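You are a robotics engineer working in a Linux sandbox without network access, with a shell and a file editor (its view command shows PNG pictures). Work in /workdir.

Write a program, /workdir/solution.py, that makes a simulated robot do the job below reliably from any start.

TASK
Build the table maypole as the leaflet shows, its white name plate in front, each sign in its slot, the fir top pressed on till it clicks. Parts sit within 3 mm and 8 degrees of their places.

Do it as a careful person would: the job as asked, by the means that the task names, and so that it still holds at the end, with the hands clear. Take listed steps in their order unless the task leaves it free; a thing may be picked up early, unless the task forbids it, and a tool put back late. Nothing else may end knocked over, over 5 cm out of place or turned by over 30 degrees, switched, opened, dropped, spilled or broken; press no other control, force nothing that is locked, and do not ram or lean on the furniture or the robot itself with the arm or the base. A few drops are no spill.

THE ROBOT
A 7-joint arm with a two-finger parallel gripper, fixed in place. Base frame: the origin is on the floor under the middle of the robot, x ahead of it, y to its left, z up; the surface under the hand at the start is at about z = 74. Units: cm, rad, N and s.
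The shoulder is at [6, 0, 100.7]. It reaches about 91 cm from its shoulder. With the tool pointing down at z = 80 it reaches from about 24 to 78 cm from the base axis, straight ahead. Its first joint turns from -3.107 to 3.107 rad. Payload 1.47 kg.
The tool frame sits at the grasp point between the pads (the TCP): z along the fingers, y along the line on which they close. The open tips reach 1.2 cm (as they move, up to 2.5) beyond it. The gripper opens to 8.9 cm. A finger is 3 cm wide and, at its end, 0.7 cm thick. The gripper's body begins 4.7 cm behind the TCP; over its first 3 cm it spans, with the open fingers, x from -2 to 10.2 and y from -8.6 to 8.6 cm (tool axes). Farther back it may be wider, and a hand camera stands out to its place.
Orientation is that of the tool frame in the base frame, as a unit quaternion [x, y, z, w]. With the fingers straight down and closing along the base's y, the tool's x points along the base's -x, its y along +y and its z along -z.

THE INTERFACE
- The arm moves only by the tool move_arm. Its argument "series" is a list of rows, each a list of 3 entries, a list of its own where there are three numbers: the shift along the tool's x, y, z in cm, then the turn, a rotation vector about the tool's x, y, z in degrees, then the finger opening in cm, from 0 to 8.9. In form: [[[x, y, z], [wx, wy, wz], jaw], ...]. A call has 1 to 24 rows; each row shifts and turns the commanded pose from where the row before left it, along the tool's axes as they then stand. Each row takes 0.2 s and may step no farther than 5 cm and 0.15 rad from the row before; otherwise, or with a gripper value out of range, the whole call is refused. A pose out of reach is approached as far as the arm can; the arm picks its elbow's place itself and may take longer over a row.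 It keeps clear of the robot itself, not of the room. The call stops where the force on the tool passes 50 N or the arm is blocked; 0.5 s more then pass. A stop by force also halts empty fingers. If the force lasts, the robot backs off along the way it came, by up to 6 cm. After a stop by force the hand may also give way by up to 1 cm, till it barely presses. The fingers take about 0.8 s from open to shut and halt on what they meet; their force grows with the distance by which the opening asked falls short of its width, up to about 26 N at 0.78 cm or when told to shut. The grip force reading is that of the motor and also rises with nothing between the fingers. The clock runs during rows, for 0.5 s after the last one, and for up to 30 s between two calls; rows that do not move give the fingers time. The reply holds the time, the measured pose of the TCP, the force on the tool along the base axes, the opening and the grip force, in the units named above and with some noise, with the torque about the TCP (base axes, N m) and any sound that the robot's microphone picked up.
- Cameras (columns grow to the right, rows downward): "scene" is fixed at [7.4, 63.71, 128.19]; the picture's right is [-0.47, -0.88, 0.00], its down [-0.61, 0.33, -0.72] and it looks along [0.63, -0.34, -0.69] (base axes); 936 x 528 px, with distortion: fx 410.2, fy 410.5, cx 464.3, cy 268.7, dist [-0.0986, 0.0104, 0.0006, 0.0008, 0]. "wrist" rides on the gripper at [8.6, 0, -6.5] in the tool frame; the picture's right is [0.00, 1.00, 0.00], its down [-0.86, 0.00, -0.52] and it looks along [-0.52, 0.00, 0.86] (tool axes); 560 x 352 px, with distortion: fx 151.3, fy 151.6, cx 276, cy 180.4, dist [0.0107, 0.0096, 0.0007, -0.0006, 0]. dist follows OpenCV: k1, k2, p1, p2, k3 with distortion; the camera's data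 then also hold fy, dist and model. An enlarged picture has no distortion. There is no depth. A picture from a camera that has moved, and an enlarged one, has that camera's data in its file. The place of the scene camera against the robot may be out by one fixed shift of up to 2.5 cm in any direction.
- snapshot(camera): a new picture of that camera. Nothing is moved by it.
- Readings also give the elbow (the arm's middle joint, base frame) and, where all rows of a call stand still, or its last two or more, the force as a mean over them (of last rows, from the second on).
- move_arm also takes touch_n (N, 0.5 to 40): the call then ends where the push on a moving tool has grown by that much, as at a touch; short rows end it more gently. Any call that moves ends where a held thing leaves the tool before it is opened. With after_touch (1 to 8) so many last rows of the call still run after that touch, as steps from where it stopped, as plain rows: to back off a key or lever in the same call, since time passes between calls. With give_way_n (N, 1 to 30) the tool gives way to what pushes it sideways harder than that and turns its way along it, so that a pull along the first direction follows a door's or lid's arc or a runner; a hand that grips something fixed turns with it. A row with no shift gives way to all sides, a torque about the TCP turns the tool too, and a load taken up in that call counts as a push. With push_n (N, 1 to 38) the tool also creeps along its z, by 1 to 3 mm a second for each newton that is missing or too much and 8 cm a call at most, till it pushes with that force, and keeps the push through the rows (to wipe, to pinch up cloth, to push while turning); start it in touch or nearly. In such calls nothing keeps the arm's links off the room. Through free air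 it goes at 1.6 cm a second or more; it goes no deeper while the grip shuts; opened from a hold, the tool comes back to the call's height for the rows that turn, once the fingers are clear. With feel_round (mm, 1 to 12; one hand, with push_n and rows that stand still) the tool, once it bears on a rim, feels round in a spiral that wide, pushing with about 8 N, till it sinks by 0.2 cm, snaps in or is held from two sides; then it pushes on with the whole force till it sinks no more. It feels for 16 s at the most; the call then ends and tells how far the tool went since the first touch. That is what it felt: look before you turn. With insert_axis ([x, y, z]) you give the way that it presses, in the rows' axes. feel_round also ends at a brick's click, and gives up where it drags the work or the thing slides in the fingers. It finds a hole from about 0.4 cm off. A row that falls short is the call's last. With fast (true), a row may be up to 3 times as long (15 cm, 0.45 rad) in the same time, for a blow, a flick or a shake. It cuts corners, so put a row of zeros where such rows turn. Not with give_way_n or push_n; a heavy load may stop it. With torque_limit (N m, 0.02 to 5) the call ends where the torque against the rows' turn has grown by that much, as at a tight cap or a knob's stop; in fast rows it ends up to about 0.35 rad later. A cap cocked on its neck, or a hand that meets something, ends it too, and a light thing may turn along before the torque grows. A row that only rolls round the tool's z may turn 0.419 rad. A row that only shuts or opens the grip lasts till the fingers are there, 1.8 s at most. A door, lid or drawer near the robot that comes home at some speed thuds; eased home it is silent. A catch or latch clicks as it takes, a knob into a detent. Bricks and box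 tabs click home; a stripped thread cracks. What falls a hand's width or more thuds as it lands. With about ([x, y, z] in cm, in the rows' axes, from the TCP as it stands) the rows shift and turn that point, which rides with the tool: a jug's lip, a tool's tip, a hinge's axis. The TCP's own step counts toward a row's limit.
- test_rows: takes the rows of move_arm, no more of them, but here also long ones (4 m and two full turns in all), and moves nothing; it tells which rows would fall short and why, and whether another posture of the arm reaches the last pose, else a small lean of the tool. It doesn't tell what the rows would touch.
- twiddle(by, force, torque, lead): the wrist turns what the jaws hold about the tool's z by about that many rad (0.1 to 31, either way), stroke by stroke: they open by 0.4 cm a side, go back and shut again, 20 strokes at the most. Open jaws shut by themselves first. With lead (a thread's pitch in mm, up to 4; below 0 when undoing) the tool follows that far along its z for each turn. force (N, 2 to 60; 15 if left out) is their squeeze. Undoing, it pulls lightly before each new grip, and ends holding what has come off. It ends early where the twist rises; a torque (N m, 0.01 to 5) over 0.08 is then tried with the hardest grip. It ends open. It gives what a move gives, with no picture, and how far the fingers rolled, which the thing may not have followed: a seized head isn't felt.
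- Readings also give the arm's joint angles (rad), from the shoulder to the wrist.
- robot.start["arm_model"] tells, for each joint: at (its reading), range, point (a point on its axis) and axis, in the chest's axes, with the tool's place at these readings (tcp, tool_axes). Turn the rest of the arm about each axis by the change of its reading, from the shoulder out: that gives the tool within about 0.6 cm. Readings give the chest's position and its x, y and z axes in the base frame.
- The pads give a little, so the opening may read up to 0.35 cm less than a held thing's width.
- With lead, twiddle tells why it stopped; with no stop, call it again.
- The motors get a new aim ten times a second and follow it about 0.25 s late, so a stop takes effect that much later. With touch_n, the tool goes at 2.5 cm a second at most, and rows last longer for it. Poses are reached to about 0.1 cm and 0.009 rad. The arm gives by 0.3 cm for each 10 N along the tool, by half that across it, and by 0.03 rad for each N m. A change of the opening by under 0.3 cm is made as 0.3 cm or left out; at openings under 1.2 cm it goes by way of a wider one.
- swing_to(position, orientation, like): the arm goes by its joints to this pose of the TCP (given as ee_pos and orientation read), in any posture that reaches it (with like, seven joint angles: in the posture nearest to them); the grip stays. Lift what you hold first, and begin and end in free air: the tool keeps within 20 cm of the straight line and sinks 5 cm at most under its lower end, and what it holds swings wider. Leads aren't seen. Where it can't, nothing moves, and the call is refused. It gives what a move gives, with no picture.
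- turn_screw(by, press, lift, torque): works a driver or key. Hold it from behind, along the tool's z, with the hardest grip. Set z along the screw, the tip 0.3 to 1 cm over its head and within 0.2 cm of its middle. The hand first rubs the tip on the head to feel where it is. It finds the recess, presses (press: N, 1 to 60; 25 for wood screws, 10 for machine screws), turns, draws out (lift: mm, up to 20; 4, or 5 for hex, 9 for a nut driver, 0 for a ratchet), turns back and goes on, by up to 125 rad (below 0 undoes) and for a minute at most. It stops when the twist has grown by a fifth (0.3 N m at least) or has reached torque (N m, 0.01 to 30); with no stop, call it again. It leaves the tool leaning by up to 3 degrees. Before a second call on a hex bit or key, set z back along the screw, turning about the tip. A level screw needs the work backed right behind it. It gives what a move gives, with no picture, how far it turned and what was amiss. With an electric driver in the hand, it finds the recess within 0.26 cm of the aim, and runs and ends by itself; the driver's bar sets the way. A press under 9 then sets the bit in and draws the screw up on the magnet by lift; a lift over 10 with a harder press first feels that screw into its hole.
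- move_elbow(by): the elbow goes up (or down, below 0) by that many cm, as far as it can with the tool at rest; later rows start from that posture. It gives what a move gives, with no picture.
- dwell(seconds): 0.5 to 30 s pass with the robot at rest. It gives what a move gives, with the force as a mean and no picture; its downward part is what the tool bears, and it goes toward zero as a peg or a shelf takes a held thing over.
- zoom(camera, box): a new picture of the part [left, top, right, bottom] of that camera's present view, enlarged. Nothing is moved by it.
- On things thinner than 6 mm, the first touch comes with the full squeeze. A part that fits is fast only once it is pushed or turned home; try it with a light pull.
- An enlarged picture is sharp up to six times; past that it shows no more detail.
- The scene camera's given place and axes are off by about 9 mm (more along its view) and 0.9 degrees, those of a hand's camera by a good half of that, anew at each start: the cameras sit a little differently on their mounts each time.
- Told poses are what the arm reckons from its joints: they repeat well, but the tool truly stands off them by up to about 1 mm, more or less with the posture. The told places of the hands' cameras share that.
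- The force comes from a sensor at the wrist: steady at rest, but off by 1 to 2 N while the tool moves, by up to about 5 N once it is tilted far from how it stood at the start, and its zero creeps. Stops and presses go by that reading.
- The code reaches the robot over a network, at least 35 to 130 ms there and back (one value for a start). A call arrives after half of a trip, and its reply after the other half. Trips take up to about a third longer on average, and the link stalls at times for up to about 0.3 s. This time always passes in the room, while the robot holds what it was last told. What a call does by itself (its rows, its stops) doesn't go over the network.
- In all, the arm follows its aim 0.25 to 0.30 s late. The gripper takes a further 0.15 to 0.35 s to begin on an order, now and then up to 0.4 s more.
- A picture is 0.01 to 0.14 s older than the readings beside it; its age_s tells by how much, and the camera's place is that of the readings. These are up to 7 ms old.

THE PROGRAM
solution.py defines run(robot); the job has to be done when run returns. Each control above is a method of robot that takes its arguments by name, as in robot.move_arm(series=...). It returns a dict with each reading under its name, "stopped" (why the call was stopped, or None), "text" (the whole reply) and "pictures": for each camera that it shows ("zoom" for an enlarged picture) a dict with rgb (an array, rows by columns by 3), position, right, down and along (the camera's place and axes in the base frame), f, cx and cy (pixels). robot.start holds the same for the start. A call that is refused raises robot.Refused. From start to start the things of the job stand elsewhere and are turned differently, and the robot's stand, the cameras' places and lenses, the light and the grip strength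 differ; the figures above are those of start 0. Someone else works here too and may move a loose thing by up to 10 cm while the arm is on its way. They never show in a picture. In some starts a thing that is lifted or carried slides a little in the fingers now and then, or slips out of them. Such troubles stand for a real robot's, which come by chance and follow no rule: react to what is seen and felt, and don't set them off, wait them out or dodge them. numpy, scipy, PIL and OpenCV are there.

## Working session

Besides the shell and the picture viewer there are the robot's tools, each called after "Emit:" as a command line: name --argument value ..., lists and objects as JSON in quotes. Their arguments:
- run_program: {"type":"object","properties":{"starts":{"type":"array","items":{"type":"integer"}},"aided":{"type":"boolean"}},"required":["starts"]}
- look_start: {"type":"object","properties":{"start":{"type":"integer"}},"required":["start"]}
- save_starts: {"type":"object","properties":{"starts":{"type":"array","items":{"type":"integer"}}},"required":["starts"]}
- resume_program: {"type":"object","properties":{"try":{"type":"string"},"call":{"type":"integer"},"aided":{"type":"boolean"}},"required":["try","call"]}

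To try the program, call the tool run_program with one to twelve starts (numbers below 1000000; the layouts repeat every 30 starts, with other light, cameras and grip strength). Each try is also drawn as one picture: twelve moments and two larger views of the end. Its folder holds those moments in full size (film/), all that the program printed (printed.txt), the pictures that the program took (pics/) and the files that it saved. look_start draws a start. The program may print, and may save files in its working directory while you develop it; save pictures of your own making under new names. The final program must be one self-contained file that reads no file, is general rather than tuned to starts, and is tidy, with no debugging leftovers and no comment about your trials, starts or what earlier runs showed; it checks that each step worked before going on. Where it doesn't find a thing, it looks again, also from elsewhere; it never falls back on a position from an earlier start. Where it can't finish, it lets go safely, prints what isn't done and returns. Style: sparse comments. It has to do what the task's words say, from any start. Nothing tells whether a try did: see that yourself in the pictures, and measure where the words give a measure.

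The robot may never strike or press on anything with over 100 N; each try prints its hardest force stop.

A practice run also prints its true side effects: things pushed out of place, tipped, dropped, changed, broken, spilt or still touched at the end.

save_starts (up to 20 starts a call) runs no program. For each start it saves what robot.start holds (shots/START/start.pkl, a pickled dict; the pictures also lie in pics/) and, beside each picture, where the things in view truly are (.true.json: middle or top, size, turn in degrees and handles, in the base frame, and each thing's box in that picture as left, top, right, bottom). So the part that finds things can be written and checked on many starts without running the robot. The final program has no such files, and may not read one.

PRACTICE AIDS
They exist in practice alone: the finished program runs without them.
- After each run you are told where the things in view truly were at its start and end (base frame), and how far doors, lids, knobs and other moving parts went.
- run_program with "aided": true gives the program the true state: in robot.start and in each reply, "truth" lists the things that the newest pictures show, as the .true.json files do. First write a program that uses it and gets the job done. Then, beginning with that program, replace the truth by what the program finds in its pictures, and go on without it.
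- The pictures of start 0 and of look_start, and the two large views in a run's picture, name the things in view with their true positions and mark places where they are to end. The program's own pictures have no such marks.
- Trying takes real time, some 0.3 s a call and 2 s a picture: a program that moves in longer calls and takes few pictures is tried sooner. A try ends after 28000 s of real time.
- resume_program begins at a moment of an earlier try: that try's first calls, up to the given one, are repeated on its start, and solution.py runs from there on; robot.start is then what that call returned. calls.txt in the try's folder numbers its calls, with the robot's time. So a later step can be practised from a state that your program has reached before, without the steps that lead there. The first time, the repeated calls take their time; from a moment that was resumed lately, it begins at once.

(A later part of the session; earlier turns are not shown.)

```bash
cd /workdir && ls -la . src dev && wc -l src/*.py && cat src/a_geom.py src/b_shapes.py src/bb_parts.py
```

```text
.:
total 120
drwxr-xr-x  8 agent agent  4096 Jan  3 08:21 .
drwxr-xr-x 22 root  root   4096 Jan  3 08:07 ..
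drwxr-xr-x  2 agent agent  4096 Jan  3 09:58 dev
drwxr-xr-x  2 agent agent  4096 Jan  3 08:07 pics
drwxr-xr-x 29 agent agent  4096 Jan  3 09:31 runs
drwxr-xr-x 32 agent agent  4096 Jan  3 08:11 shots
-rw-r--r--  1 agent agent 88731 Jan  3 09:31 solution.py
drwxr-xr-x  2 agent agent  4096 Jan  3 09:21 src
drwxr-xr-x  3 agent agent  4096 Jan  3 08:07 start0

dev:
total 24920
drwxr-xr-x 2 agent agent    4096 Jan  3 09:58 .
drwxr-xr-x 8 agent agent    4096 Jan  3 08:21 ..
-rw-r--r-- 1 agent agent    2017 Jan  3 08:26 D.pkl
-rw-r--r-- 1 agent agent 1290846 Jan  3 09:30 a.png
-rw-r--r-- 1 agent agent 2510582 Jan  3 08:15 b.png
-rw-r--r-- 1 agent agent    2534 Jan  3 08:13 base0.py
-rw-r--r-- 1 agent agent     368 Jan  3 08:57 build.py
-rw-r--r-- 1 agent agent    1778 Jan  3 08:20 col.py
-rw-r--r-- 1 agent agent    2522 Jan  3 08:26 dims0.py
-rw-r--r-- 1 agent agent     397 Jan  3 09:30 ed.py
-rw-r--r-- 1 agent agent    2492 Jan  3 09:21 harness.py
-rw-r--r-- 1 agent agent     155 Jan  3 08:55 lib.py
-rw-r--r-- 1 agent agent 4559303 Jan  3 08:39 m0.png
-rw-r--r-- 1 agent agent 4094009 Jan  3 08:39 m1.png
-rw-r--r-- 1 agent agent 4229930 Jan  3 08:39 m2.png
-rw-r--r-- 1 agent agent 4389333 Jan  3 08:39 m3.png
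-rw-r--r-- 1 agent agent 4292054 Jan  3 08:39 m4.png
-rw-r--r-- 1 agent agent     595 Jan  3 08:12 mont.py
-rw-r--r-- 1 agent agent     817 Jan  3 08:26 mounts.pkl
-rw-r--r-- 1 agent agent     817 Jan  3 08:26 mounts2.pkl
-rw-r--r-- 1 agent agent    1164 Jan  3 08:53 mounts3.pkl
-rw-r--r-- 1 agent agent    6528 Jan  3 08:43 phys.py
-rw-r--r-- 1 agent agent     466 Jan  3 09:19 pic.py
-rwxr-xr-x 1 agent agent     259 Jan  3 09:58 show.sh
-rw-r--r-- 1 agent agent     723 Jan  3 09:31 sum.py
-rw-r--r-- 1 agent agent     859 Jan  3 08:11 survey.py
-rw-r--r-- 1 agent agent     739 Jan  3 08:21 t1.py
-rw-r--r-- 1 agent agent     310 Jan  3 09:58 t10.py
-rw-r--r-- 1 agent agent    1845 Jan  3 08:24 t2.py
-rw-r--r-- 1 agent agent    2107 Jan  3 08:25 t3.py
-rw-r--r-- 1 agent agent    5144 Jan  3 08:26 t4.py
-rw-r--r-- 1 agent agent     843 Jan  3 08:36 t5.py
-rw-r--r-- 1 agent agent    1171 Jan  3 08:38 t6.py
-rw-r--r-- 1 agent agent     478 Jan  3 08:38 t7.py
-rw-r--r-- 1 agent agent    4415 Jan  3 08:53 t8.py
-rw-r--r-- 1 agent agent    1368 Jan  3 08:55 t9.py
-rw-r--r-- 1 agent agent    3895 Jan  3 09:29 util.py
-rw-r--r-- 1 agent agent     693 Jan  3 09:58 zs.py

src:
total 112
drwxr-xr-x 2 agent agent  4096 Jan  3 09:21 .
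drwxr-xr-x 8 agent agent  4096 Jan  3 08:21 ..
-rw-r--r-- 1 agent agent  5065 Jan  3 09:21 a_geom.py
-rw-r--r-- 1 agent agent  7564 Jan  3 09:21 b_shapes.py
-rw-r--r-- 1 agent agent  8287 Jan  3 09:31 bb_parts.py
-rw-r--r-- 1 agent agent 11628 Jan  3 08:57 c_vision.py
-rw-r--r-- 1 agent agent  8538 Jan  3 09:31 d_find.py
-rw-r--r-- 1 agent agent  7940 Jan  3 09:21 e_motion.py
-rw-r--r-- 1 agent agent  6677 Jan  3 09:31 f_plan.py
-rw-r--r-- 1 agent agent 12729 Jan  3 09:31 g_job.py
-rw-r--r-- 1 agent agent  7306 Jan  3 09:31 h_hand.py
-rw-r--r-- 1 agent agent 10505 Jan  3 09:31 i_build.py
  168 src/a_geom.py
  160 src/b_shapes.py
  168 src/bb_parts.py
  224 src/c_vision.py
  166 src/d_find.py
  164 src/e_motion.py
  133 src/f_plan.py
  240 src/g_job.py
  143 src/h_hand.py
  218 src/i_build.py
 1784 total
"""Builds the table maypole. Lengths are in cm, angles in rad; poses are 4 x 4 matrices."""
import itertools
from collections import namedtuple

import cv2
import numpy as np
from scipy.optimize import least_squares
from scipy.sparse.csgraph import dijkstra
from scipy.spatial import Delaunay, cKDTree
from scipy.spatial.transform import Rotation

UP = np.array([0.0, 0.0, 1.0])
QUARTER, HALF, FULL = np.pi / 2, np.pi, 2 * np.pi
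TABLE = 74.0
OPEN = 8.9
LEVERS = np.array([55, 55, 30, 45, 25, 28, 12.0])  # about how far the hand goes for a rad of each joint


class Trouble(Exception):
    """A step did not work out and may be tried again."""


class NoWay(Trouble):
    """The arm cannot get there; it has not moved."""


class BadGrip(Trouble):
    """The held part has to be put down and taken anew."""


class Lost(Trouble):
    """A part was looked for everywhere in vain."""


# ---------------------------------------------------------------- geometry

def pose(p=(0, 0, 0), R=None):
    T = np.eye(4)
    T[:3, 3] = p
    if R is not None:
        T[:3, :3] = R
    return T


def rot(vector):
    return cv2.Rodrigues(np.asarray(vector, float))[0]


def rotvec(R):
    return Rotation.from_matrix(R).as_rotvec()


def shift(x=0.0, y=0.0, z=0.0):
    return pose((x, y, z))


def turn(x=0.0, y=0.0, z=0.0):
    return pose(R=rot((x, y, z)))


def inv(T):
    return pose(-T[:3, :3].T @ T[:3, 3], T[:3, :3].T)


def apply(T, points):
    return np.asarray(points, float) @ T[:3, :3].T + T[:3, 3]


def unit(v):
    return v / np.maximum(np.linalg.norm(v, axis=-1, keepdims=True), 1e-12)


def dot(a, b):
    return np.einsum('...i,...i->...', a, b)


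def wrap(angle, period=2 * np.pi):
    return (angle + period / 2) % period - period / 2


def heading(v):
    return np.arctan2(v[1], v[0])


def azimuth(H):
    """Where the hand's camera side points."""
    return heading(H[:3, 1]) + QUARTER


def lean(T):
    return np.arccos(np.clip(T[2, 2], -1, 1))


def apart(A, B):
    """Distance and angle between two poses."""
    return np.linalg.norm(A[:3, 3] - B[:3, 3]), np.linalg.norm(rotvec(A[:3, :3].T @ B[:3, :3]))


def blend(A, B, t):
    return pose(A[:3, 3] + t * (B[:3, 3] - A[:3, 3]), A[:3, :3] @ rot(t * rotvec(A[:3, :3].T @ B[:3, :3])))


def hand_pose(p, side, tilt=0.0):
    """Fingers down, the camera towards that side, the fingers leaning that way by tilt."""
    return pose(p) @ turn(z=side) @ turn(y=-tilt) @ turn(x=np.pi)


def ramp(x, zero, one):
    return np.clip((x - zero) / (one - zero), 0, 1)


def grid(*axes):
    return np.array(list(itertools.product(*axes)), float)


class Chain:
    """Kinematics of the arm."""

    def __init__(self, start):
        model = start['arm_model']
        chest = pose(start['chest position'], np.array(start['chest axes']).T)
        self.at = np.array(model['at'])
        self.low, self.high = np.array(model['range']).T
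        self.points = apply(chest, model['point'])
        self.axes = unit(np.array(model['axis']) @ chest[:3, :3].T)
        self.tool = chest @ pose(model['tcp'], Rotation.from_matrix(np.array(model['tool_axes']).T).as_matrix())
        self.shoulder = self.points[0]

    def forward(self, q):
        """The tool's pose, and a point and the axis of each joint."""
        R, p = np.eye(3), np.zeros(3)
        points, axes = np.empty((7, 3)), np.empty((7, 3))
        for i in range(7):
            points[i], axes[i] = R @ self.points[i] + p, R @ self.axes[i]
            R = R @ rot(self.axes[i] * (q[i] - self.at[i]))
            p = points[i] - R @ self.points[i]
        return pose(p, R) @ self.tool, points, axes

    def bearing(self, p):
        return heading(np.asarray(p)[:2] - self.shoulder[:2])

    def allows(self, q):
        spare = np.array([0.2, 0.15, 0.2, 0.3, 0.3, 0.3, 0.35])
        return np.all(q > self.low + spare) and np.all(q < self.high - spare) and q[3] > 0.62 and q[5] > 0.25

    def solve(self, T, q=None, strict=True):
        """Joints that reach T with the elbow up and room to spare, or None."""
        if np.linalg.norm(T[:3, 3] - 24.7 * T[:3, 2] - self.shoulder) > 73:
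            return None
        fresh = q is None
        if fresh:
            q = np.array([self.bearing(T[:3, 3] - 22 * T[:3, 2]), 0.3, 0, 1.7, 0, 1.1, 0])
            first = self.forward(q)[0]
            q[6] = wrap(heading(first[:3, 1]) - heading(T[:3, 1]))
        q = np.array(q, float)
        q[2] = 0.0
        free = [0, 1, 3, 4, 5, 6]
        for _ in range(30):
            now, points, axes = self.forward(q)
            error = np.r_[(T[:3, 3] - now[:3, 3]) / 30, cv2.Rodrigues(T[:3, :3] @ now[:3, :3].T)[0].ravel()]
            if error @ error < 1e-7:
                if fresh:
                    q[6] = wrap(q[6])
                return q if self.allows(q) or not strict else None
            J = np.hstack([np.cross(axes, now[:3, 3] - points) / 30, axes]).T[:, free]
            step = np.linalg.solve(J.T @ J + 1e-3 * np.eye(6), J.T @ error)
            q[free] += step * min(1.0, 0.5 / np.abs(step).max())
        return None


# ---------------------------------------------------------------- shapes

ANY, GREEN, RED, BROWN, WOOD, YELLOW, BLUE, WHITE, BLACK, STRIPED, BARE = range(11)


def circle(radius, z, n=40):
    a = np.arange(n) * 2 * np.pi / n
    return np.c_[radius * np.cos(a), radius * np.sin(a), np.full(n, z)]


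def rectangle(sx, sy, z, x=0.0, y=0.0):
    return np.array([[x + i * sx / 2, y + j * sy / 2, z] for i, j in ((1, 1), (-1, 1), (-1, -1), (1, -1))])


def spaced(a, b, gap):
    n = max(1, int(np.linalg.norm(b - a) / gap + 0.47))
    return a + (b - a) * ((np.arange(n) + 0.5) / n)[:, None]


class Solid:
    """A convex body between two like polygons. Its edges count in a fit with the given weight."""

    def __init__(self, low, high, colour, bevel=0.0, weight=1.0, capped=True):
        self.low, self.high = low, high
        self.colour, self.bevel, self.weight, self.capped = colour, bevel, weight, capped
        self.smooth = len(low) > 7
        self.corners = np.vstack([low, high])
        self.middle = self.corners.mean(0)
        self.radius = np.linalg.norm(self.corners - self.middle, axis=1).max()
        cap = np.cross(low[1] - low[0], low[2] - low[1])
        normals = unit(np.vstack([np.cross(np.roll(low, -1, 0) - low, high - low), cap, cap]))
        anchors = np.vstack([low, low[0], high[0]])
        self.normals = normals * np.sign(dot(normals, anchors - self.middle))[:, None]
        self.offsets = dot(self.normals, anchors)

    def edges(self, gap):
        n, rows = len(self.low), []
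        for i in range(n):
            lines = [(self.low[i], self.high[i], (i - 1) % n, not self.smooth)]
            if self.capped:
                lines += [(ring[i], ring[(i + 1) % n], n + k, True) for k, ring in enumerate((self.low, self.high))]
            for a, b, other, sharp in lines:
                n1, n2 = self.normals[i], self.normals[other]
                points = spaced(a, b, gap)
                weight = self.weight * np.linalg.norm(b - a) / len(points)
                rows.append(edge_rows(points, unit(b - a), n1, n2, -n1 - n2, self.colour, weight, sharp,
                                      self.bevel * sharp))
        return np.vstack(rows)

    def skin(self, gap, rng):
        """Points spread over the surface, with their normals."""
        low, high, n = self.low, self.high, len(self.low)
        low2, high2, side = np.roll(low, -1, 0), np.roll(high, -1, 0), np.arange(n)
        fans = [(low, low2, high, side), (high, high2, low2, side)]
        if self.capped:
            fans += [(low, low2, np.tile(low.mean(0), (n, 1)), np.full(n, n)),
                     (high, high2, np.tile(high.mean(0), (n, 1)), np.full(n, n + 1))]
        a, b, c, face = (np.concatenate(column) for column in zip(*fans))
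        area = np.cumsum(np.linalg.norm(np.cross(b - a, c - a), axis=1) / 2)
        count = int(area[-1] / gap ** 2) + 1
        k = np.searchsorted(area, (np.arange(count) + 0.5) / count * area[-1])
        s, t = np.sqrt(rng.random((count, 1))), rng.random((count, 1))
        return a[k] + s * (b[k] - a[k] + t * (c[k] - b[k])), self.normals[face[k]]

    def distance(self, points):
        """A lower bound of the distance; below zero inside."""
        return (points @ self.normals.T - self.offsets).max(1)

    def hides(self, eye, points, grow):
        rays = eye - points
        off = np.linalg.norm(np.cross(self.middle - points, unit(rays)), axis=1)
        near = np.flatnonzero(off < self.radius + grow)
        hidden = np.zeros(len(points), bool)
        if len(near):
            rate = rays[near] @ self.normals.T
            t = (self.offsets + grow - points[near] @ self.normals.T) / np.where(rate == 0, 1e-12, rate)
            enter = np.where(rate < 0, t, 0).max(1, initial=0)
            hidden[near] = enter < np.where(rate >= 0, t, 1).min(1, initial=1)
        return hidden


def edge_rows(points, tangent, n1, n2, inward, colour, weight, sharp=True, bevel=0.0):
    vectors = [np.broadcast_to(v, points.shape) for v in (tangent, n1, n2, unit(inward))]
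    return np.hstack([points, *vectors, np.tile([colour, weight, sharp, bevel], (len(points), 1))])


def box(sx, sy, z0, z1, colour, x=0.0, y=0.0, **options):
    return Solid(rectangle(sx, sy, z0, x, y), rectangle(sx, sy, z1, x, y), colour, **options)


def cone(r0, z0, r1, z1, colour, n=40, **options):
    return Solid(circle(r0, z0, n), circle(r1, z1, n), colour, **options)


def rod(a, b, radius, colour, **options):
    u = unit(np.cross(b - a, UP))
    ring = circle(radius, 0, 8)[:, :2] @ np.array([u, unit(np.cross(b - a, u))])
    return Solid(a + ring, b + ring, colour, capped=False, **options)


def rim(outline, normal=UP, gap=0.12, weight=1.0):
    """Edges of a hole in a flat face."""
    rows = []
    for a, b in zip(outline, np.roll(outline, -1, 0)):
        points = spaced(a, b, gap)
        rows.append(edge_rows(points, unit(b - a), normal, normal, (a + b) / 2 - outline.mean(0), ANY,
                              weight * np.linalg.norm(b - a) / len(points)))
    return np.vstack(rows)


class Shape:
    """A thing as the cameras see it: edges, coloured surface points and the solids that hide them."""

    def __init__(self, solids, marks=(), paint=None, gap=0.15):
        self.solids = solids
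        self.corners = np.vstack([s.corners for s in solids])
        self.middle = (self.corners.min(0) + self.corners.max(0)) / 2
        self.radius = np.linalg.norm(self.corners - self.middle, axis=1).max()
        self.edges = np.vstack([s.edges(gap) for s in solids] + list(marks))
        self.edges = self.edges[self.edges[:, 16] > 0]
        rng = np.random.default_rng(0)
        skins = [s.skin(1.7 * gap, rng) for s in solids]
        points, normals = (np.vstack(column) for column in zip(*skins))
        colours = np.concatenate([np.full(len(p), s.colour) for s, (p, _) in zip(solids, skins)])
        if paint:
            colours = paint(points, normals, colours)
        keep = rng.permutation(np.flatnonzero(self.distance(points + 0.02 * normals) > 0))
        self.points, self.normals, self.colours = points[keep], normals[keep], colours[keep]
        cloud = np.vstack([self.corners, self.edges[:, :3], self.points])
        self.cloud = cloud[np.unique(np.round(cloud / (3 * gap)), axis=0, return_index=True)[1]]

    def distance(self, points):
        return np.min([s.distance(points) for s in self.solids], axis=0)

    def bottom(self, T):
        return apply(T, self.corners)[:, 2].min()

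    def top(self, T):
        return apply(T, self.corners)[:, 2].max()

    def hides(self, eye, points, grow=-0.012):
        return np.any([s.hides(eye, points, grow) for s in self.solids], axis=0)


def pole_shape(top, body=5.5, radius=1.107, pitch=2.68, phase=1.75, share=0.49):
    """A white rod with one red band wound round it, and the given top."""
    marks = []
    for start, inward in ((0.0, UP), (share, -UP)):
        z = np.arange(0.15, body - 0.15, 0.04)
        a = 2 * np.pi * (z / pitch - start) - phase
        out = np.c_[np.cos(a), np.sin(a), 0 * a]
        tangent = unit(np.cross(UP, out) * 2 * np.pi * radius + pitch * UP)
        marks.append(edge_rows(radius * out + np.outer(z, UP), tangent, out, out, inward, RED, 0.1))

    def paint(p, n, colours):
        band = (p[:, 2] / pitch - (np.arctan2(p[:, 1], p[:, 0]) + phase) / (2 * np.pi)) % 1 < share
        return np.where(colours == STRIPED, np.where(band & (np.abs(n[:, 2]) < 0.5), RED, WHITE), colours)
    return Shape([cone(radius, 0, radius, body, STRIPED)] + top, marks, paint)


def foot_shape():
    return Shape([cone(6.98, 0, 6.98, 0.7, BLACK, 96, weight=0.3), cone(6.99, 0.7, 6.98, 1.73, GREEN, 96, weight=0.5),
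                  cone(6.95, 1.73, 2, 2.4, GREEN, 24, weight=0), box(1, 1, 2.4, 4.22, WOOD, bevel=0.1, weight=2),
                  box(6.23, 2.2, 2.4, 2.56, WHITE, y=-4.3, bevel=0.04)], gap=0.2)


def board_shape():
    pegs = [Solid(circle(0.42, 1.15, 12) + (x, 0, 0), circle(0.42, 2.35, 12) + (x, 0, 0), WOOD) for x in (-6.5, 6.5)]
    return Shape([box(19.9, 5.9, 0, 1.15, WOOD)] + pegs, gap=0.2)


def leaflet_shape():
    sheet = np.array([(-21, -9.6, 0.45), (21, -9.6, 0.45), (21, 5.4, 26.5), (-21, 5.4, 26.5)])
    prop = np.array([(0, -9.0, 0), (0, 9.65, 0), (0, 2.5, 20)])
    return Shape([Solid(sheet, sheet + (0, 0.1, -0.05), WHITE),
                  Solid(prop - (17, 0, 0), prop + (17, 0, 0), ANY, weight=0)], gap=0.4)


def arm_shape(length, slots):
    holes = [rectangle(1.1, 1.1, 1.18)] + [rectangle(1.5, 0.7, 1.18, x) for x in slots]
    return Shape([box(length - 0.08, 1.97, 0, 1.18, BROWN)], [rim(hole) for hole in holes])


def sign_shape(colour):
    half = [(1.19, 0, 1.1), (1.7, 0, 2.27), (1.7, 0, 4.48)]
    face = np.array(half + [(0, 0, 4.98)] + [(-x, y, z) for x, y, z in half[::-1]])

    def paint(p, n, colours):
        return np.where((np.abs(p[:, 0]) < 1.25) & (np.abs(p[:, 2] - 3.05) < 1.35), ANY, colours)
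    shape = Shape([Solid(face - (0, 0.295, 0), face + (0, 0.295, 0), colour, bevel=0.06),
                   box(1.38, 0.59, 0, 1.1, WOOD, bevel=0.06)], paint=paint, gap=0.11)
    shape.cloud[:, 0] *= 0.85  # a sign yields a little in its slot
    return shape


def wreath_shape(radius):
    tube = circle(0.545, 0, 10)[:, [0, 2, 1]] + (radius, 0, 0.6)
    ring = [Solid(apply(turn(z=a), tube), apply(turn(z=a + np.pi / 8), tube), GREEN, capped=False, weight=0.2)
            for a in np.arange(16) * np.pi / 8]
    spokes = [rod(*apply(turn(z=a), [(0.9, 0, 1.6), (radius - 0.17, 0, 1.16)]), 0.12, RED, weight=0.4)
              for a in (np.arange(4) + 0.5) * np.pi / 2]
    return Shape([cone(0.9, 0, 0.9, 2.8, WHITE)] + ring + spokes, [rim(circle(0.54, 2.8))])


def fir_shape():
    return Shape([cone(1.0, 0, 1.0, 1.6, BROWN), cone(1.8, 1.6, 1.8, 1.86, GREEN), cone(1.8, 1.86, 1.1, 2.9, GREEN),
                  cone(1.5, 2.9, 0.7, 4.2, GREEN), cone(1.0, 4.2, 0.06, 5.8, GREEN)], gap=0.12)


def tip_reach(jaw):
    """How far the finger tips stand beyond the TCP."""
    return np.sqrt(5.5 ** 2 - (jaw / 2 - 0.9) ** 2) - 3.0


def finger_poses(jaw):
    return [turn(z=a) @ shift(0, jaw / 2, tip_reach(jaw)) for a in (0, np.pi)]


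FINGER = Shape([box(3.2, 0.8, -4, 0, BLACK, y=0.4), box(3.2, 1.5, -6, -2, BLACK, y=0.75)], gap=0.5)


# ---------------------------------------------------------------- the kit

# The pads close on point, reach depth beyond it and stay above floor; only a final hold serves to set the part.
Hold = namedtuple('Hold', 'point width depth floor yaws round cost final', defaults=(False, 0.0, True))


def all_round(n):
    return tuple(np.arange(n) * FULL / n)


class Kind:
    """A sort of thing: its telling colour, the ways it may lie, its symmetry and how it may be held.

    A rest is a turn, the angle after which its heading repeats, and the number of headings to try.
    """

    def __init__(self, name, shape, colour, rests, folds=1, holds=()):
        self.name, self.shape, self.colour, self.folds, self.holds = name, shape, colour, folds, holds
        self.round = any(hold.round for hold in holds)
        self.ups = np.array([R[2, :3] for R, _, _ in rests])
        self.rests = [self.grounded(turn(z=k * period / n) @ R) for R, period, n in rests for k in range(n)]

    def grounded(self, T):
        """The pose shifted so that the thing rests on the origin."""
        return shift(*-apply(T, self.shape.middle)[:2], -self.shape.bottom(T)) @ T

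    def levelled(self, T):
        """The pose turned into the nearest rest."""
        ups = apply(turn(z=heading(T[2]) + np.pi), self.ups) if self.round else self.ups
        up = T[:3, :3] @ ups[np.argmax(ups @ T[2, :3])]
        centre = pose(apply(T, self.shape.middle))
        return centre @ turn(*unit(np.cross(up, UP)) * np.arccos(min(up[2], 1))) @ inv(centre) @ T


def pole_kind(name, top, holds):
    rests = [(turn(), FULL, 8)] + [(turn(y=QUARTER) @ turn(z=k * FULL / 3), FULL, 20) for k in range(3)]
    return Kind(name, pole_shape(top), RED, rests, 4, holds)


def arm_kind(name, length, slots):
    rests = [(turn(), HALF, int(1.6 * length)), (turn(x=QUARTER), HALF, int(1.6 * length)), (turn(x=-QUARTER), HALF, 0)]
    holds = [Hold((x, 0, 0.7), 2.0, 0.52, 0.0, (0, HALF), cost=0.1 * abs(x), final=x == 0)
             for x in np.arange(-3, 4) * (length / 6 - 0.6)]
    return Kind(name, arm_shape(length, slots), BROWN, rests, 2, holds)


def sign_kind(name, colour):
    rests = [(turn(), HALF, 0), (turn(x=QUARTER), FULL, 20), (turn(x=-QUARTER), FULL, 0)]
    rests += [(turn(y=way * a), FULL, 12 * (way > 0)) for a in (1.15, QUARTER, 2.855) for way in (1, -1)]
    holds = [Hold((0, 0, 3.6), 3.4, 0.5, 0.0, (QUARTER, -QUARTER)),
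             Hold((0, 0, 3.0), 0.6, 0.6, 0.0, (0, HALF), final=False)]
    return Kind(name, sign_shape(colour), colour, rests, 2, holds)


def wreath_kind(name, radius):
    hold = Hold((0, 0, 2.4), 1.8, 0.55, 1.8, all_round(16), True)
    return Kind(name, wreath_shape(radius), GREEN, [(turn(), QUARTER, 6)], 4, [hold])


FOOT = Kind('foot', foot_shape(), GREEN, [(turn(), FULL, 24)])
LEAFLET = Kind('leaflet', leaflet_shape(), WHITE, [(turn(), FULL, 0)])
HOLDER = Kind('sign holder', Shape([box(19.94, 9.94, 0, 1.6, WOOD)], gap=0.2), WOOD, [(turn(), HALF, 30)])
BOARD = Kind('peg board', board_shape(), WOOD, [(turn(), HALF, 30)])
SECTION = pole_kind('pole section', [box(0.99, 0.99, 5.3, 8.5, WOOD, bevel=0.1)],
                    [Hold((0, 0, 7.2), 1.0, 1.3, 5.8, all_round(4)),
                     Hold((0, 0, 4.4), 2.2, 1.2, 0.0, all_round(8), True, 1.0)])
TIP = pole_kind('pole tip', [cone(0.5, 5.5, 0.5, 12.3, WOOD), cone(0.5, 12.3, 0.35, 12.5, WOOD)],
                [Hold((0, 0, 7.2), 1.0, 1.3, 5.8, all_round(16), True)])
DOWEL = Shape([cone(0.5, 0, 0.5, 1.7, WOOD, capped=False)], gap=0.1)
LONG_ARM = arm_kind('long cross arm', 22.0, (-9, -4.6, 4.6, 9))
SHORT_ARM = arm_kind('short cross arm', 13.2, (-4.6, 4.6))
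BELL, SKEP, STEIN, TREE, HEART, FLOWER = SIGNS = [
    sign_kind('red bell sign', RED), sign_kind('yellow skep sign', YELLOW), sign_kind('blue stein sign', BLUE),
    sign_kind('green fir sign', GREEN), sign_kind('white heart sign', WHITE), sign_kind('black flower sign', BLACK)]
LARGE_WREATH, SMALL_WREATH = wreath_kind('large wreath', 3.68), wreath_kind('small wreath', 2.27)
FIR_TOP = Kind('fir top', fir_shape(), GREEN, [(turn(), FULL, 1), (turn(y=1.985), FULL, 20), (turn(y=1.107), FULL, 20)],
               24, [Hold((0, 0, 1.73), 3.6, 1.25, 0.3, all_round(16), True)])
SLABS = (HOLDER, BOARD, LONG_ARM, SHORT_ARM)
HOLDER_SLOTS = [shift(x, y, 0.5) for x in (-6.8, 0, 6.8) for y in (-3.2, 3.2)]
BOARD_PEGS = [shift(x, 0, 1.2) @ turn(z=a) for x in (-6.5, 0, 6.5) for a in all_round(4)]

# The leaflet's steps: the part, the step that brought the part it goes on (0 is the foot),
# its seat on that part, and how far it slides in.
Step = namedtuple('Step', 'kind on seat depth')
STEPS = [Step(SECTION, 0, shift(z=2.4), 1.8), Step(LONG_ARM, 1, shift(z=5.5), 3.0),
         Step(SKEP, 2, shift(-4.6, 0, 0.1), 1.1), Step(HEART, 2, shift(4.6, 0, 0.1), 1.1),
         Step(STEIN, 2, shift(-9, 0, 0.1), 1.1), Step(TREE, 2, shift(9, 0, 0.1), 1.1),
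         Step(SECTION, 1, shift(z=6.7), 1.8), Step(SHORT_ARM, 7, shift(z=5.5), 3.0),
         Step(BELL, 8, shift(-4.6, 0, 0.1), 1.1), Step(FLOWER, 8, shift(4.6, 0, 0.1), 1.1),
         Step(TIP, 7, shift(z=6.7), 1.8), Step(LARGE_WREATH, 11, shift(z=5.5), 7.0),
         Step(SMALL_WREATH, 11, shift(z=8.3), 4.2), Step(FIR_TOP, 11, shift(z=11.1), 1.4)]


class Thing:
    def __init__(self, kind):
        self.kind, self.shape = kind, kind.shape
        self.pose = self.hint = None
        self.handled = False

    @property
    def middle(self):
        return apply(self.pose, self.shape.middle)

    def lose(self):
        self.hint, self.pose = self.middle, None
```

```bash
cd /workdir && cat src/c_vision.py src/d_find.py
```

```text
# ---------------------------------------------------------------- seeing

def colour_maps(image):
    """How well each pixel suits each colour; the image is scaled so that the table is (1, 1, 1)."""
    r, g, b = cv2.split(image)
    total = r + g + b + 0.03
    x, y, light = (r - g) / total, (g - b) / total, total / 3
    strength, hue = np.hypot(x, y), np.degrees(np.arctan2(y, x))

    def within(v, a, b, c, d):
        return np.minimum(ramp(v, a, b), ramp(v, d, c))
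    red = within(hue, -35, -20, 10, 18) * ramp(strength, 0.14, 0.26)
    pale = ramp(strength, 0.125, 0.085)
    white = pale * np.maximum(ramp(light, 1.05, 1.3), 0.8 * ramp(x + y, 0.02, 0.045) * ramp(light, 0.35, 0.55))
    return np.array([
        np.full_like(r, 0.6),
        within(hue, 85, 105, 165, 180) * ramp(strength, 0.035, 0.085),
        red,
        within(hue, 2, 12, 29, 37) * within(strength, 0.06, 0.11, 0.38, 0.5) * ramp(light, 1.3, 1.0),
        within(hue, 27, 36, 60, 72) * within(strength, 0.065, 0.105, 0.3, 0.38),
        within(hue, 44, 52, 80, 92) * ramp(strength, 0.18, 0.28),
        within(hue, -170, -150, -95, -75) * ramp(strength, 0.05, 0.11),
        white,
        ramp(light, 0.55, 0.33) * ramp(strength, 0.22, 0.13),
        np.minimum(red + white, 1),
        ramp(strength, 0.075, 0.04) * ramp(light, 0.25, 0.4)], np.float32)


class View:
    """An undistorted picture. Its camera sits at mount on the hand, which stood at hand."""

    def __init__(self, picture, hand, mount, table_colour, jaw):
        self.hand, self.mount, self.jaw = hand, mount, jaw
        self.f, self.centre = picture['f'], np.array([picture['cx'], picture['cy']])
        self.image = cv2.GaussianBlur(picture['rgb'].astype(np.float32) / np.float32(table_colour), (0, 0), 0.7)
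        self.size = np.array(self.image.shape[1::-1])
        self.colours = colour_maps(self.image)
        level = np.sqrt(cv2.blur(self.image.mean(2), (9, 9)) + 0.1)[..., None]
        self.gx = cv2.Scharr(self.image, cv2.CV_32F, 1, 0) / (32 * level)
        self.gy = cv2.Scharr(self.image, cv2.CV_32F, 0, 1) / (32 * level)
        self.spread, self.load = {}, None

    @property
    def camera(self):
        return self.hand @ self.mount

    def project(self, points):
        p = apply(inv(self.camera), points)
        return self.centre + self.f * p[..., :2] / np.maximum(p[..., 2:], 0.01)

    def inside(self, pixels, margin=2):
        return np.all((pixels > margin) & (pixels < self.size - 1 - margin), axis=-1)

    def scale(self, point):
        """Pixels to the cm at that point."""
        return self.f / max(apply(inv(self.camera), point)[2], 1.0)

    def maps(self, slack):
        """Colour maps, then edge maps for eight directions, widened by about slack pixels."""
        slack = int(np.round(1.5 ** np.round(np.log(max(slack, 1)) / np.log(1.5))))
        if slack not in self.spread:
            xx, yy, xy = dot(self.gx, self.gx), dot(self.gy, self.gy), dot(self.gx, self.gy)
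            strength = np.sqrt(np.hypot(xx - yy, 2 * xy))
            angle = np.arctan2(2 * xy, xx - yy)
            disc = cv2.getStructuringElement(cv2.MORPH_ELLIPSE, (slack // 2 * 2 + 1,) * 2)
            edges = [cv2.dilate(np.float32(ramp(strength, 0.015, 0.11) * ramp(np.cos(angle - k * np.pi / 4), 0.3, 0.9)),
                                disc) for k in range(8)]
            blurred = [cv2.GaussianBlur(m, (0, 0), 0.5 * slack) for m in list(self.colours) + edges]
            self.spread[slack] = np.uint8(255 * np.array(blurred))
        return self.spread[slack]


def sample(image, pixels):
    pixels = np.float32(pixels)
    return cv2.remap(image, pixels[..., 0], pixels[..., 1], cv2.INTER_CUBIC, borderMode=cv2.BORDER_REPLICATE)


def in_sight(shape, T, view, points, others):
    """Which of the shape's points lie in the picture, hidden by nothing."""
    eye, world = view.camera[:3, 3], apply(T, points)
    seen = np.flatnonzero(view.inside(view.project(world)))
    target = apply(T, shape.middle)
    blockers = [(shape, T, -0.012)] + [(s, P, 0.06) for s, P in others]
    blockers += [(FINGER, view.hand @ P, 0.05) for P in finger_poses(view.jaw)]
    if view.load:
        blockers.append((view.load[0], view.hand @ view.load[1], 0.15))
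    for other, P, grow in blockers:
        middle = apply(P, other.middle) - eye
        along = np.clip(middle @ (target - eye) / np.sum((target - eye) ** 2), 0, 1)
        if len(seen) and np.linalg.norm(middle - along * (target - eye)) < other.radius + shape.radius:
            back = inv(P)
            seen = seen[~other.hides(apply(back, eye), apply(back, world[seen]), grow)]
    return seen


def outline(shape, T, view, others=()):
    """The visible edge points, and in the picture their places and outward normals."""
    e = shape.edges
    eye = apply(inv(T), view.camera[:3, 3])
    rays = unit(eye - e[:, :3])
    c1, c2 = dot(rays, e[:, 6:9]), dot(rays, e[:, 9:12])
    brink = (c1 > 0) != (c2 > 0)
    index = np.flatnonzero(brink | (e[:, 17] > 0) & (np.minimum(c1, c2) > 0.12))
    index = index[in_sight(shape, T, view, e[index, :3], others)]
    e, rays, brink = e[index], rays[index], brink[index]
    n1, n2, inward = e[:, 6:9], e[:, 9:12], e[:, 12:15]
    across = unit(np.cross(rays, e[:, 3:6]))
    across *= np.where(dot(across, inward) > 0, -1, 1)[:, None]
    # a rounded edge shows a little inside the sharp one
    bulge = np.where(brink[:, None], across, -inward)
    points = e[:, :3] + e[:, 18:] * (bulge - (n1 + n2) / (1 + dot(n1, n2))[:, None])
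    pixels = view.project(apply(T, points))
    tangent = unit(view.project(apply(T, points + 0.01 * e[:, 3:6])) - pixels)
    normal = np.c_[-tangent[:, 1], tangent[:, 0]]
    normal *= np.sign(dot(normal, view.project(apply(T, points + 0.01 * across)) - pixels))[:, None]
    crease = ~brink & (dot(n1, n2) < 0.99)
    return points, pixels, normal, e[:, 15].astype(int), e[:, 16] * np.where(crease, 0.3, 1.0), index


def surface(shape, T, view, others=(), most=400):
    eye = apply(inv(T), view.camera[:3, 3])
    index = np.flatnonzero((dot(unit(eye - shape.points), shape.normals) > 0.2) & (shape.colours != ANY))[:most]
    seen = index[in_sight(shape, T, view, shape.points[index], others)]
    return shape.points[seen], shape.colours[seen], len(seen) / max(len(index), 1)


def match(shape, T, view, reach, others=()):
    """Looks up to reach cm to both sides of each edge point for that edge in the picture."""
    points, pixels, normal, colour, weight, index = outline(shape, T, view, others)
    if not len(points):
        return points, pixels, normal, weight, weight, index
    span = max(2.0, reach * view.scale(apply(T, shape.middle)))
    t = np.arange(-np.ceil(span) - 1, np.ceil(span) + 1.1, 0.5)
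    line = pixels[:, None] + t[:, None] * normal[:, None]
    gx, gy = sample(view.gx, line), sample(view.gy, line)
    nx, ny = normal[:, :1, None], normal[:, 1:, None]
    step = np.linalg.norm(gx * nx + gy * ny, axis=2)
    clean = np.maximum(step - 1.2 * np.linalg.norm(gx * ny - gy * nx, axis=2) - 0.008, 0)
    within = np.clip(np.round(line - 2.5 * normal[:, None]), 0, view.size - 1).astype(int)
    merit = clean / (clean + 0.05) * (0.4 + 0.6 * view.colours[colour[:, None], within[..., 1], within[..., 0]])
    merit = merit[:, 2:-2] * ((step[:, 2:-2] >= step[:, 1:-3]) & (step[:, 2:-2] > step[:, 3:-1]))
    k = np.argmax(merit * np.exp(-(t[2:-2] / span) ** 2), axis=1)
    rows = np.arange(len(k))
    before, peak, after = step[rows, k], step[rows, k + 2], step[rows, k + 4]
    offset = t[k + 2] + np.clip(0.5 * (after - before) / np.maximum(2 * peak - before - after, 1e-6), -0.5, 0.5)
    return points, pixels + offset[:, None] * normal, normal, weight * merit[rows, k], weight, index


def refine(shape, T, views, spread, others=(), reaches=(0.3, 0.2, 0.12, 0.07, 0.05), prior=None, frame=None):
    """Fits the shape's edges to the views.

    spread tells how far the pose may be from prior along and about the axes of frame,
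    by default the base's axes at the shape's origin.
    """
    prior = T if prior is None else prior
    frame = pose(prior[:3, 3]) if frame is None else frame
    change = inv(frame) @ T @ inv(prior) @ frame
    x = np.r_[change[:3, 3], rotvec(change[:3, :3])]
    stiffness = np.diag(1 / np.square(np.maximum(spread, 1e-5)))
    for reach in reaches:
        matches = [(view, match(shape, T, view, reach, others)) for view in views]
        for _ in range(4):
            H, g = stiffness.copy(), -stiffness @ x
            for view, (points, found, normal, weight, _, _) in matches:
                camera, world = view.camera, apply(T, points)
                p = apply(inv(camera), world)
                pull = np.c_[normal, -dot(normal, p[:, :2]) / p[:, 2]] * view.f / p[:, 2:] @ camera[:3, :3].T
                J = np.hstack([pull @ frame[:3, :3], np.cross(world - apply(frame, x[:3]), pull) @ frame[:3, :3]])
                error = dot(found - view.project(world), normal)
                width = max(0.7, 0.4 * reach * view.scale(apply(T, shape.middle)))
                w = 6 * weight / (1 + (error / width) ** 2) ** 2
                H += J.T @ (J * w[:, None])
                g += J.T @ (w * error)
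            x += np.linalg.solve(H, g)
            T = frame @ pose(x[:3], rot(x[3:])) @ inv(frame) @ prior
    return T


def agreement(shape, T, views, others=()):
    """From 0 to 1: how well the edges and the colours in the views bear out the pose."""
    hit = length = good = count = 0.0
    for view in views:
        points, found, normal, weight, full, _ = match(shape, T, view, 0.08, others)
        error = dot(found - view.project(apply(T, points)), normal)
        width = max(1.2, 0.04 * view.scale(apply(T, shape.middle)))
        hit += np.sum(np.minimum(3 * weight, full) * np.exp(-(error / width) ** 2))
        length += full.sum()
        points, colours, _ = surface(shape, T, view, others)
        u, v = np.round(view.project(apply(T, points))).astype(int).T
        good += view.colours[colours, v, u].sum()
        count += len(points)
    return np.sqrt(hit / (length + 0.5) * good / (count + 5))


def scores(shape, T, offsets, views, slack, others=(), most=50):
    """A quick measure of fit for the pose T shifted by each of the offsets."""
    total, share = np.zeros((2, len(offsets))), 0.3
    for view in views:
        skin, colours, seen = surface(shape, T, view, others, most)
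        if seen < 0.15:
            continue
        points, _, normal, _, weight, _ = outline(shape, T, view, others)
        if not len(points):
            continue
        k = np.searchsorted(np.cumsum(weight), (np.arange(most) + 0.5) / most * weight.sum())
        ways = len(view.colours) + np.round(np.arctan2(normal[k, 1], normal[k, 0]) * 8 / np.pi).astype(int) % 8
        maps = view.maps(slack * view.scale(apply(T, shape.middle)))
        pixels = view.project(apply(T, np.vstack([skin, points[k]])) + offsets[:, None])
        pixels = np.clip(pixels + 0.5, 0, view.size - 1).astype(int)
        values = maps[np.r_[colours, ways], pixels[..., 1], pixels[..., 0]]
        total += seen * np.array([values[:, :len(skin)].mean(1), values[:, len(skin):].mean(1)]) / 255
        share += seen
    return np.sqrt(total[0] * total[1]) / share


def search(shape, poses, offsets, views, slack, others=()):
    """Each of the poses at its best offset, the best first."""
    found = []
    for T in poses:
        values = scores(shape, T, offsets, views, slack, others)
        found.append((values.max(), pose(offsets[values.argmax()]) @ T))
    return sorted(found, key=lambda item: -item[0])


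# ---------------------------------------------------------------- finding

def colour_spots(kind, views, known, centre, reach, most):
    """Places on the table with a patch of the kind's colour that no known thing accounts for."""
    axis = np.arange(-reach, reach, 0.5)
    ground = (centre + grid(axis, axis, [0])).reshape(len(axis), len(axis), 3)
    heights = (1.2, 3.0, 4.8) if kind in (SECTION, TIP) else (1.0, 2.5)
    votes, count = np.zeros((2, len(axis), len(axis), len(heights)))
    for view in views:
        shown = view.colours[kind.colour].copy()
        for shape, T in list(known) + [(FINGER, view.hand @ P) for P in finger_poses(view.jaw)]:
            for solid in shape.solids:
                alike = solid.colour == kind.colour or solid.colour == STRIPED and kind.colour in (RED, WHITE)
                if alike or shape is LEAFLET.shape:
                    points = apply(T, shape.cloud if shape is LEAFLET.shape else solid.corners)
                    points = points[apply(inv(view.camera), points)[:, 2] > 2]
                    if len(points):
                        hull = cv2.convexHull(np.int32(view.project(points)))
                        cv2.polylines(cv2.fillConvexPoly(shown, hull, 0), [hull], True, 0, 5)
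        for k, height in enumerate(heights):
            pixels = view.project(ground + height * UP)
            votes[..., k] += sample(shown, pixels) * view.inside(pixels)
            count[..., k] += view.inside(pixels)
    votes /= count + 0.3
    sigma = 0.6 * min(kind.shape.radius, 7)
    blobs = (cv2.GaussianBlur(votes, (0, 0), sigma) - 0.9 * cv2.GaussianBlur(votes, (0, 0), 4 * sigma)).max(2)
    peaks = (blobs == cv2.dilate(blobs, np.ones((9, 9)))) & (blobs > 0.004)
    spots = ground[peaks][np.argsort(-blobs[peaks])]
    around = np.vstack([circle(kind.shape.radius + extra, 0) for extra in (2, 5, 8)])
    return [spot for spot in spots[:40] if bareness(spot + around, views) > 0.25][:most]


def best_views(views, point, most=3):
    showing = [view for view in views if view.inside(view.project(point), 8)]
    return sorted(showing, key=lambda view: -view.f / np.linalg.norm(view.camera[:3, 3] - point))[:most]


def overlap(shape, T, others):
    """The share of the shape's surface that lies within the others."""
    points = apply(T, shape.points[:300] - 0.15 * shape.normals[:300])
    inside = np.zeros(len(points), bool)
    for other, P in others:
        if np.linalg.norm(apply(P, other.middle) - apply(T, shape.middle)) < other.radius + shape.radius:
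            inside |= other.distance(apply(inv(P), points)) < 0
    return inside.mean()


def bareness(points, views):
    """How much of the plain table top the views show at the points."""
    values = [np.zeros(1)]
    for view in views:
        pixels = view.project(points)
        u, v = pixels[view.inside(pixels)].astype(int).T
        values.append(view.colours[BARE, v, u])
    return np.concatenate(values).mean()


def fit_resting(kind, T, views, others, tilt=0.01, rise=0.15, reaches=(0.6, 0.45, 0.3, 0.2, 0.12, 0.07)):
    frame, spread = pose(apply(T, kind.shape.middle)), [1, 1, rise, tilt, tilt, 0.5]
    if kind.round and lean(T) > 1:
        frame, spread[3] = frame @ turn(z=heading(T[:3, 2])), 0.5 if kind.colour == RED else tilt
    return refine(kind.shape, T, views, spread, others, reaches, frame=frame)


def likeness(kind, T, views, others):
    """The agreement, with due weight on the dowel that tells the tip from a section."""
    score = agreement(kind.shape, T, views, others)
    if kind in (SECTION, TIP):
        dowel = agreement(DOWEL, T @ shift(z=10.6 if kind is TIP else 8.9), views, others)
        return (score + dowel) / 2 if kind is TIP else score - max(dowel - 0.35, 0) * 0.6
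    return score


def sightings(kind, views, known, spots, guesses=(), reach=None):
    """Poses of such a thing near the spots or the guesses, with their agreement, the likeliest first."""
    shape, rough = kind.shape, []
    reach = reach or max(2.5, 0.75 * shape.radius if kind.colour in (BROWN, WOOD, GREEN) else 0)
    axis = np.arange(-reach, reach + 0.1, 0.5)
    offsets = grid(axis, axis, (0, 1.3, 2.3) if kind.holds else (0,))
    for spot in spots:
        rough += search(shape, [pose(spot) @ T for T in kind.rests], offsets, best_views(views, spot + 2 * UP), 0.5)[:4]
    rough = [T for _, T in sorted(rough, key=lambda item: -item[0]) if overlap(shape, T, known) < 0.3]
    found = []
    for T in rough[:8] + [T for T in guesses if overlap(shape, T, known) < 0.3]:
        near = best_views(views, apply(T, shape.middle))
        T = fit_resting(kind, T, near, known)
        if overlap(shape, T, known) < 0.3:
            around = apply(T, shape.middle) + circle(0.6 * shape.radius + 3, -1)
            found.append((likeness(kind, T, near, known) * min(0.75 + 0.6 * bareness(around, near), 1), T))
    return sorted(found, key=lambda item: -item[0])


def find_leaflet(views, foot):
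    poses = [foot @ shift(y=25) @ turn(z=a) for a in np.arange(-0.6, 0.61, 0.04)]
    offsets = grid(np.arange(-35, 36), np.arange(-14, 25), [0]) @ foot[:3, :3].T
    rough = search(LEAFLET.shape, poses, offsets, views, 1.0)[:4]
    fits = [fit_resting(LEAFLET, T, views, (), reaches=(1.5, 1.0, 0.6, 0.4)) for _, T in rough]
    return max(((agreement(LEAFLET.shape, T, views), T) for T in fits), key=lambda item: item[0])


class Eyes:
    """The wrist camera."""

    def __init__(self, robot, arm):
        self.robot, self.arm = robot, arm
        self.lens = robot.snapshot(camera='wrist')['pictures']['wrist']
        self.told = inv(arm.hand) @ self.camera(self.lens)
        self.mount = self.told
        self.table_colour = None

    @staticmethod
    def camera(picture):
        axes = np.array([picture['right'], picture['down'], picture['along']]).T
        return pose(picture['position'], Rotation.from_matrix(axes).as_matrix())

    def covers(self, point):
        p = apply(inv(self.arm.hand @ self.mount), point)
        return abs(p[0]) < 1.5 * p[2] and -0.9 * p[2] < p[1] < 0.6 * p[2]

    def shoot(self, point, radius):
        """A view of all within radius of the point."""
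        lens, p = self.lens, apply(inv(self.arm.hand @ self.mount), point)
        size = np.array(lens['rgb'].shape[1::-1])
        depth = max(p[2], 1.0)
        half = size * np.clip(lens['f'] * radius * np.linalg.norm(p) / depth ** 2 / size[1], 1 / 12, 1 / 2)
        centre = np.clip((lens['cx'], lens['cy']) + lens['f'] * p[:2] / depth, half, size - half)
        picture = self.robot.zoom(camera='wrist', box=np.r_[centre - half, centre + half].tolist())['pictures']['zoom']
        if self.table_colour is None:
            self.table_colour = self.commonest_colour(picture['rgb'])
        return View(picture, self.camera(picture) @ inv(self.told), self.mount, self.table_colour, self.arm.width)

    @staticmethod
    def commonest_colour(rgb):
        h, w = rgb.shape[:2]
        pixels = np.float32(rgb[h // 5:h // 2:2, w // 4:3 * w // 4:2]).reshape(-1, 3) + 1
        logs = np.log(pixels)
        tones = np.c_[np.diff(logs) / 0.03, logs.mean(1) / 0.25]
        return np.median(pixels[max(cKDTree(tones).query_ball_point(tones[::20], 1), key=len)], axis=0)

    def calibrate(self, views, foot):
        """Finds the camera's true place on the hand from views of the foot; gives the foot's pose."""
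        shape, start, axis = FOOT.shape, self.told, np.arange(-2.4, 2.5, 0.2)
        matches = []
        for view in views:
            T = search(shape, [foot], grid(axis, axis, (-1, 0, 1)), [view], 0.3)[0][1]
            matches.append(match(shape, fit_resting(FOOT, T, [view], (), rise=1), view, 0.08))

        def placed(x):
            return pose(x[6:9]) @ foot @ turn(z=x[9])

        def errors(x):
            self.mount = pose(x[:3]) @ start @ turn(*x[3:6])
            parts = [x[:3] / 0.5, x[3:6] / 0.01]
            for view, (points, found, normal, weight, _, _) in zip(views, matches):
                view.mount = self.mount
                parts.append(np.sqrt(6 * weight) * dot(found - view.project(apply(placed(x), points)), normal))
            return np.concatenate(parts)
        x = np.zeros(10)
        for reach in (0.25, 0.12, 0.08, 0.08):
            x = least_squares(errors, x, loss='soft_l1', f_scale=0.5).x
            errors(x)
            matches = [match(shape, placed(x), view, reach) for view in views]
        note('calib', x[:3], np.degrees(x[3:6]), placed(x)[:3, 3], np.median(abs(errors(x))))  #DEV
        return placed(x)
```

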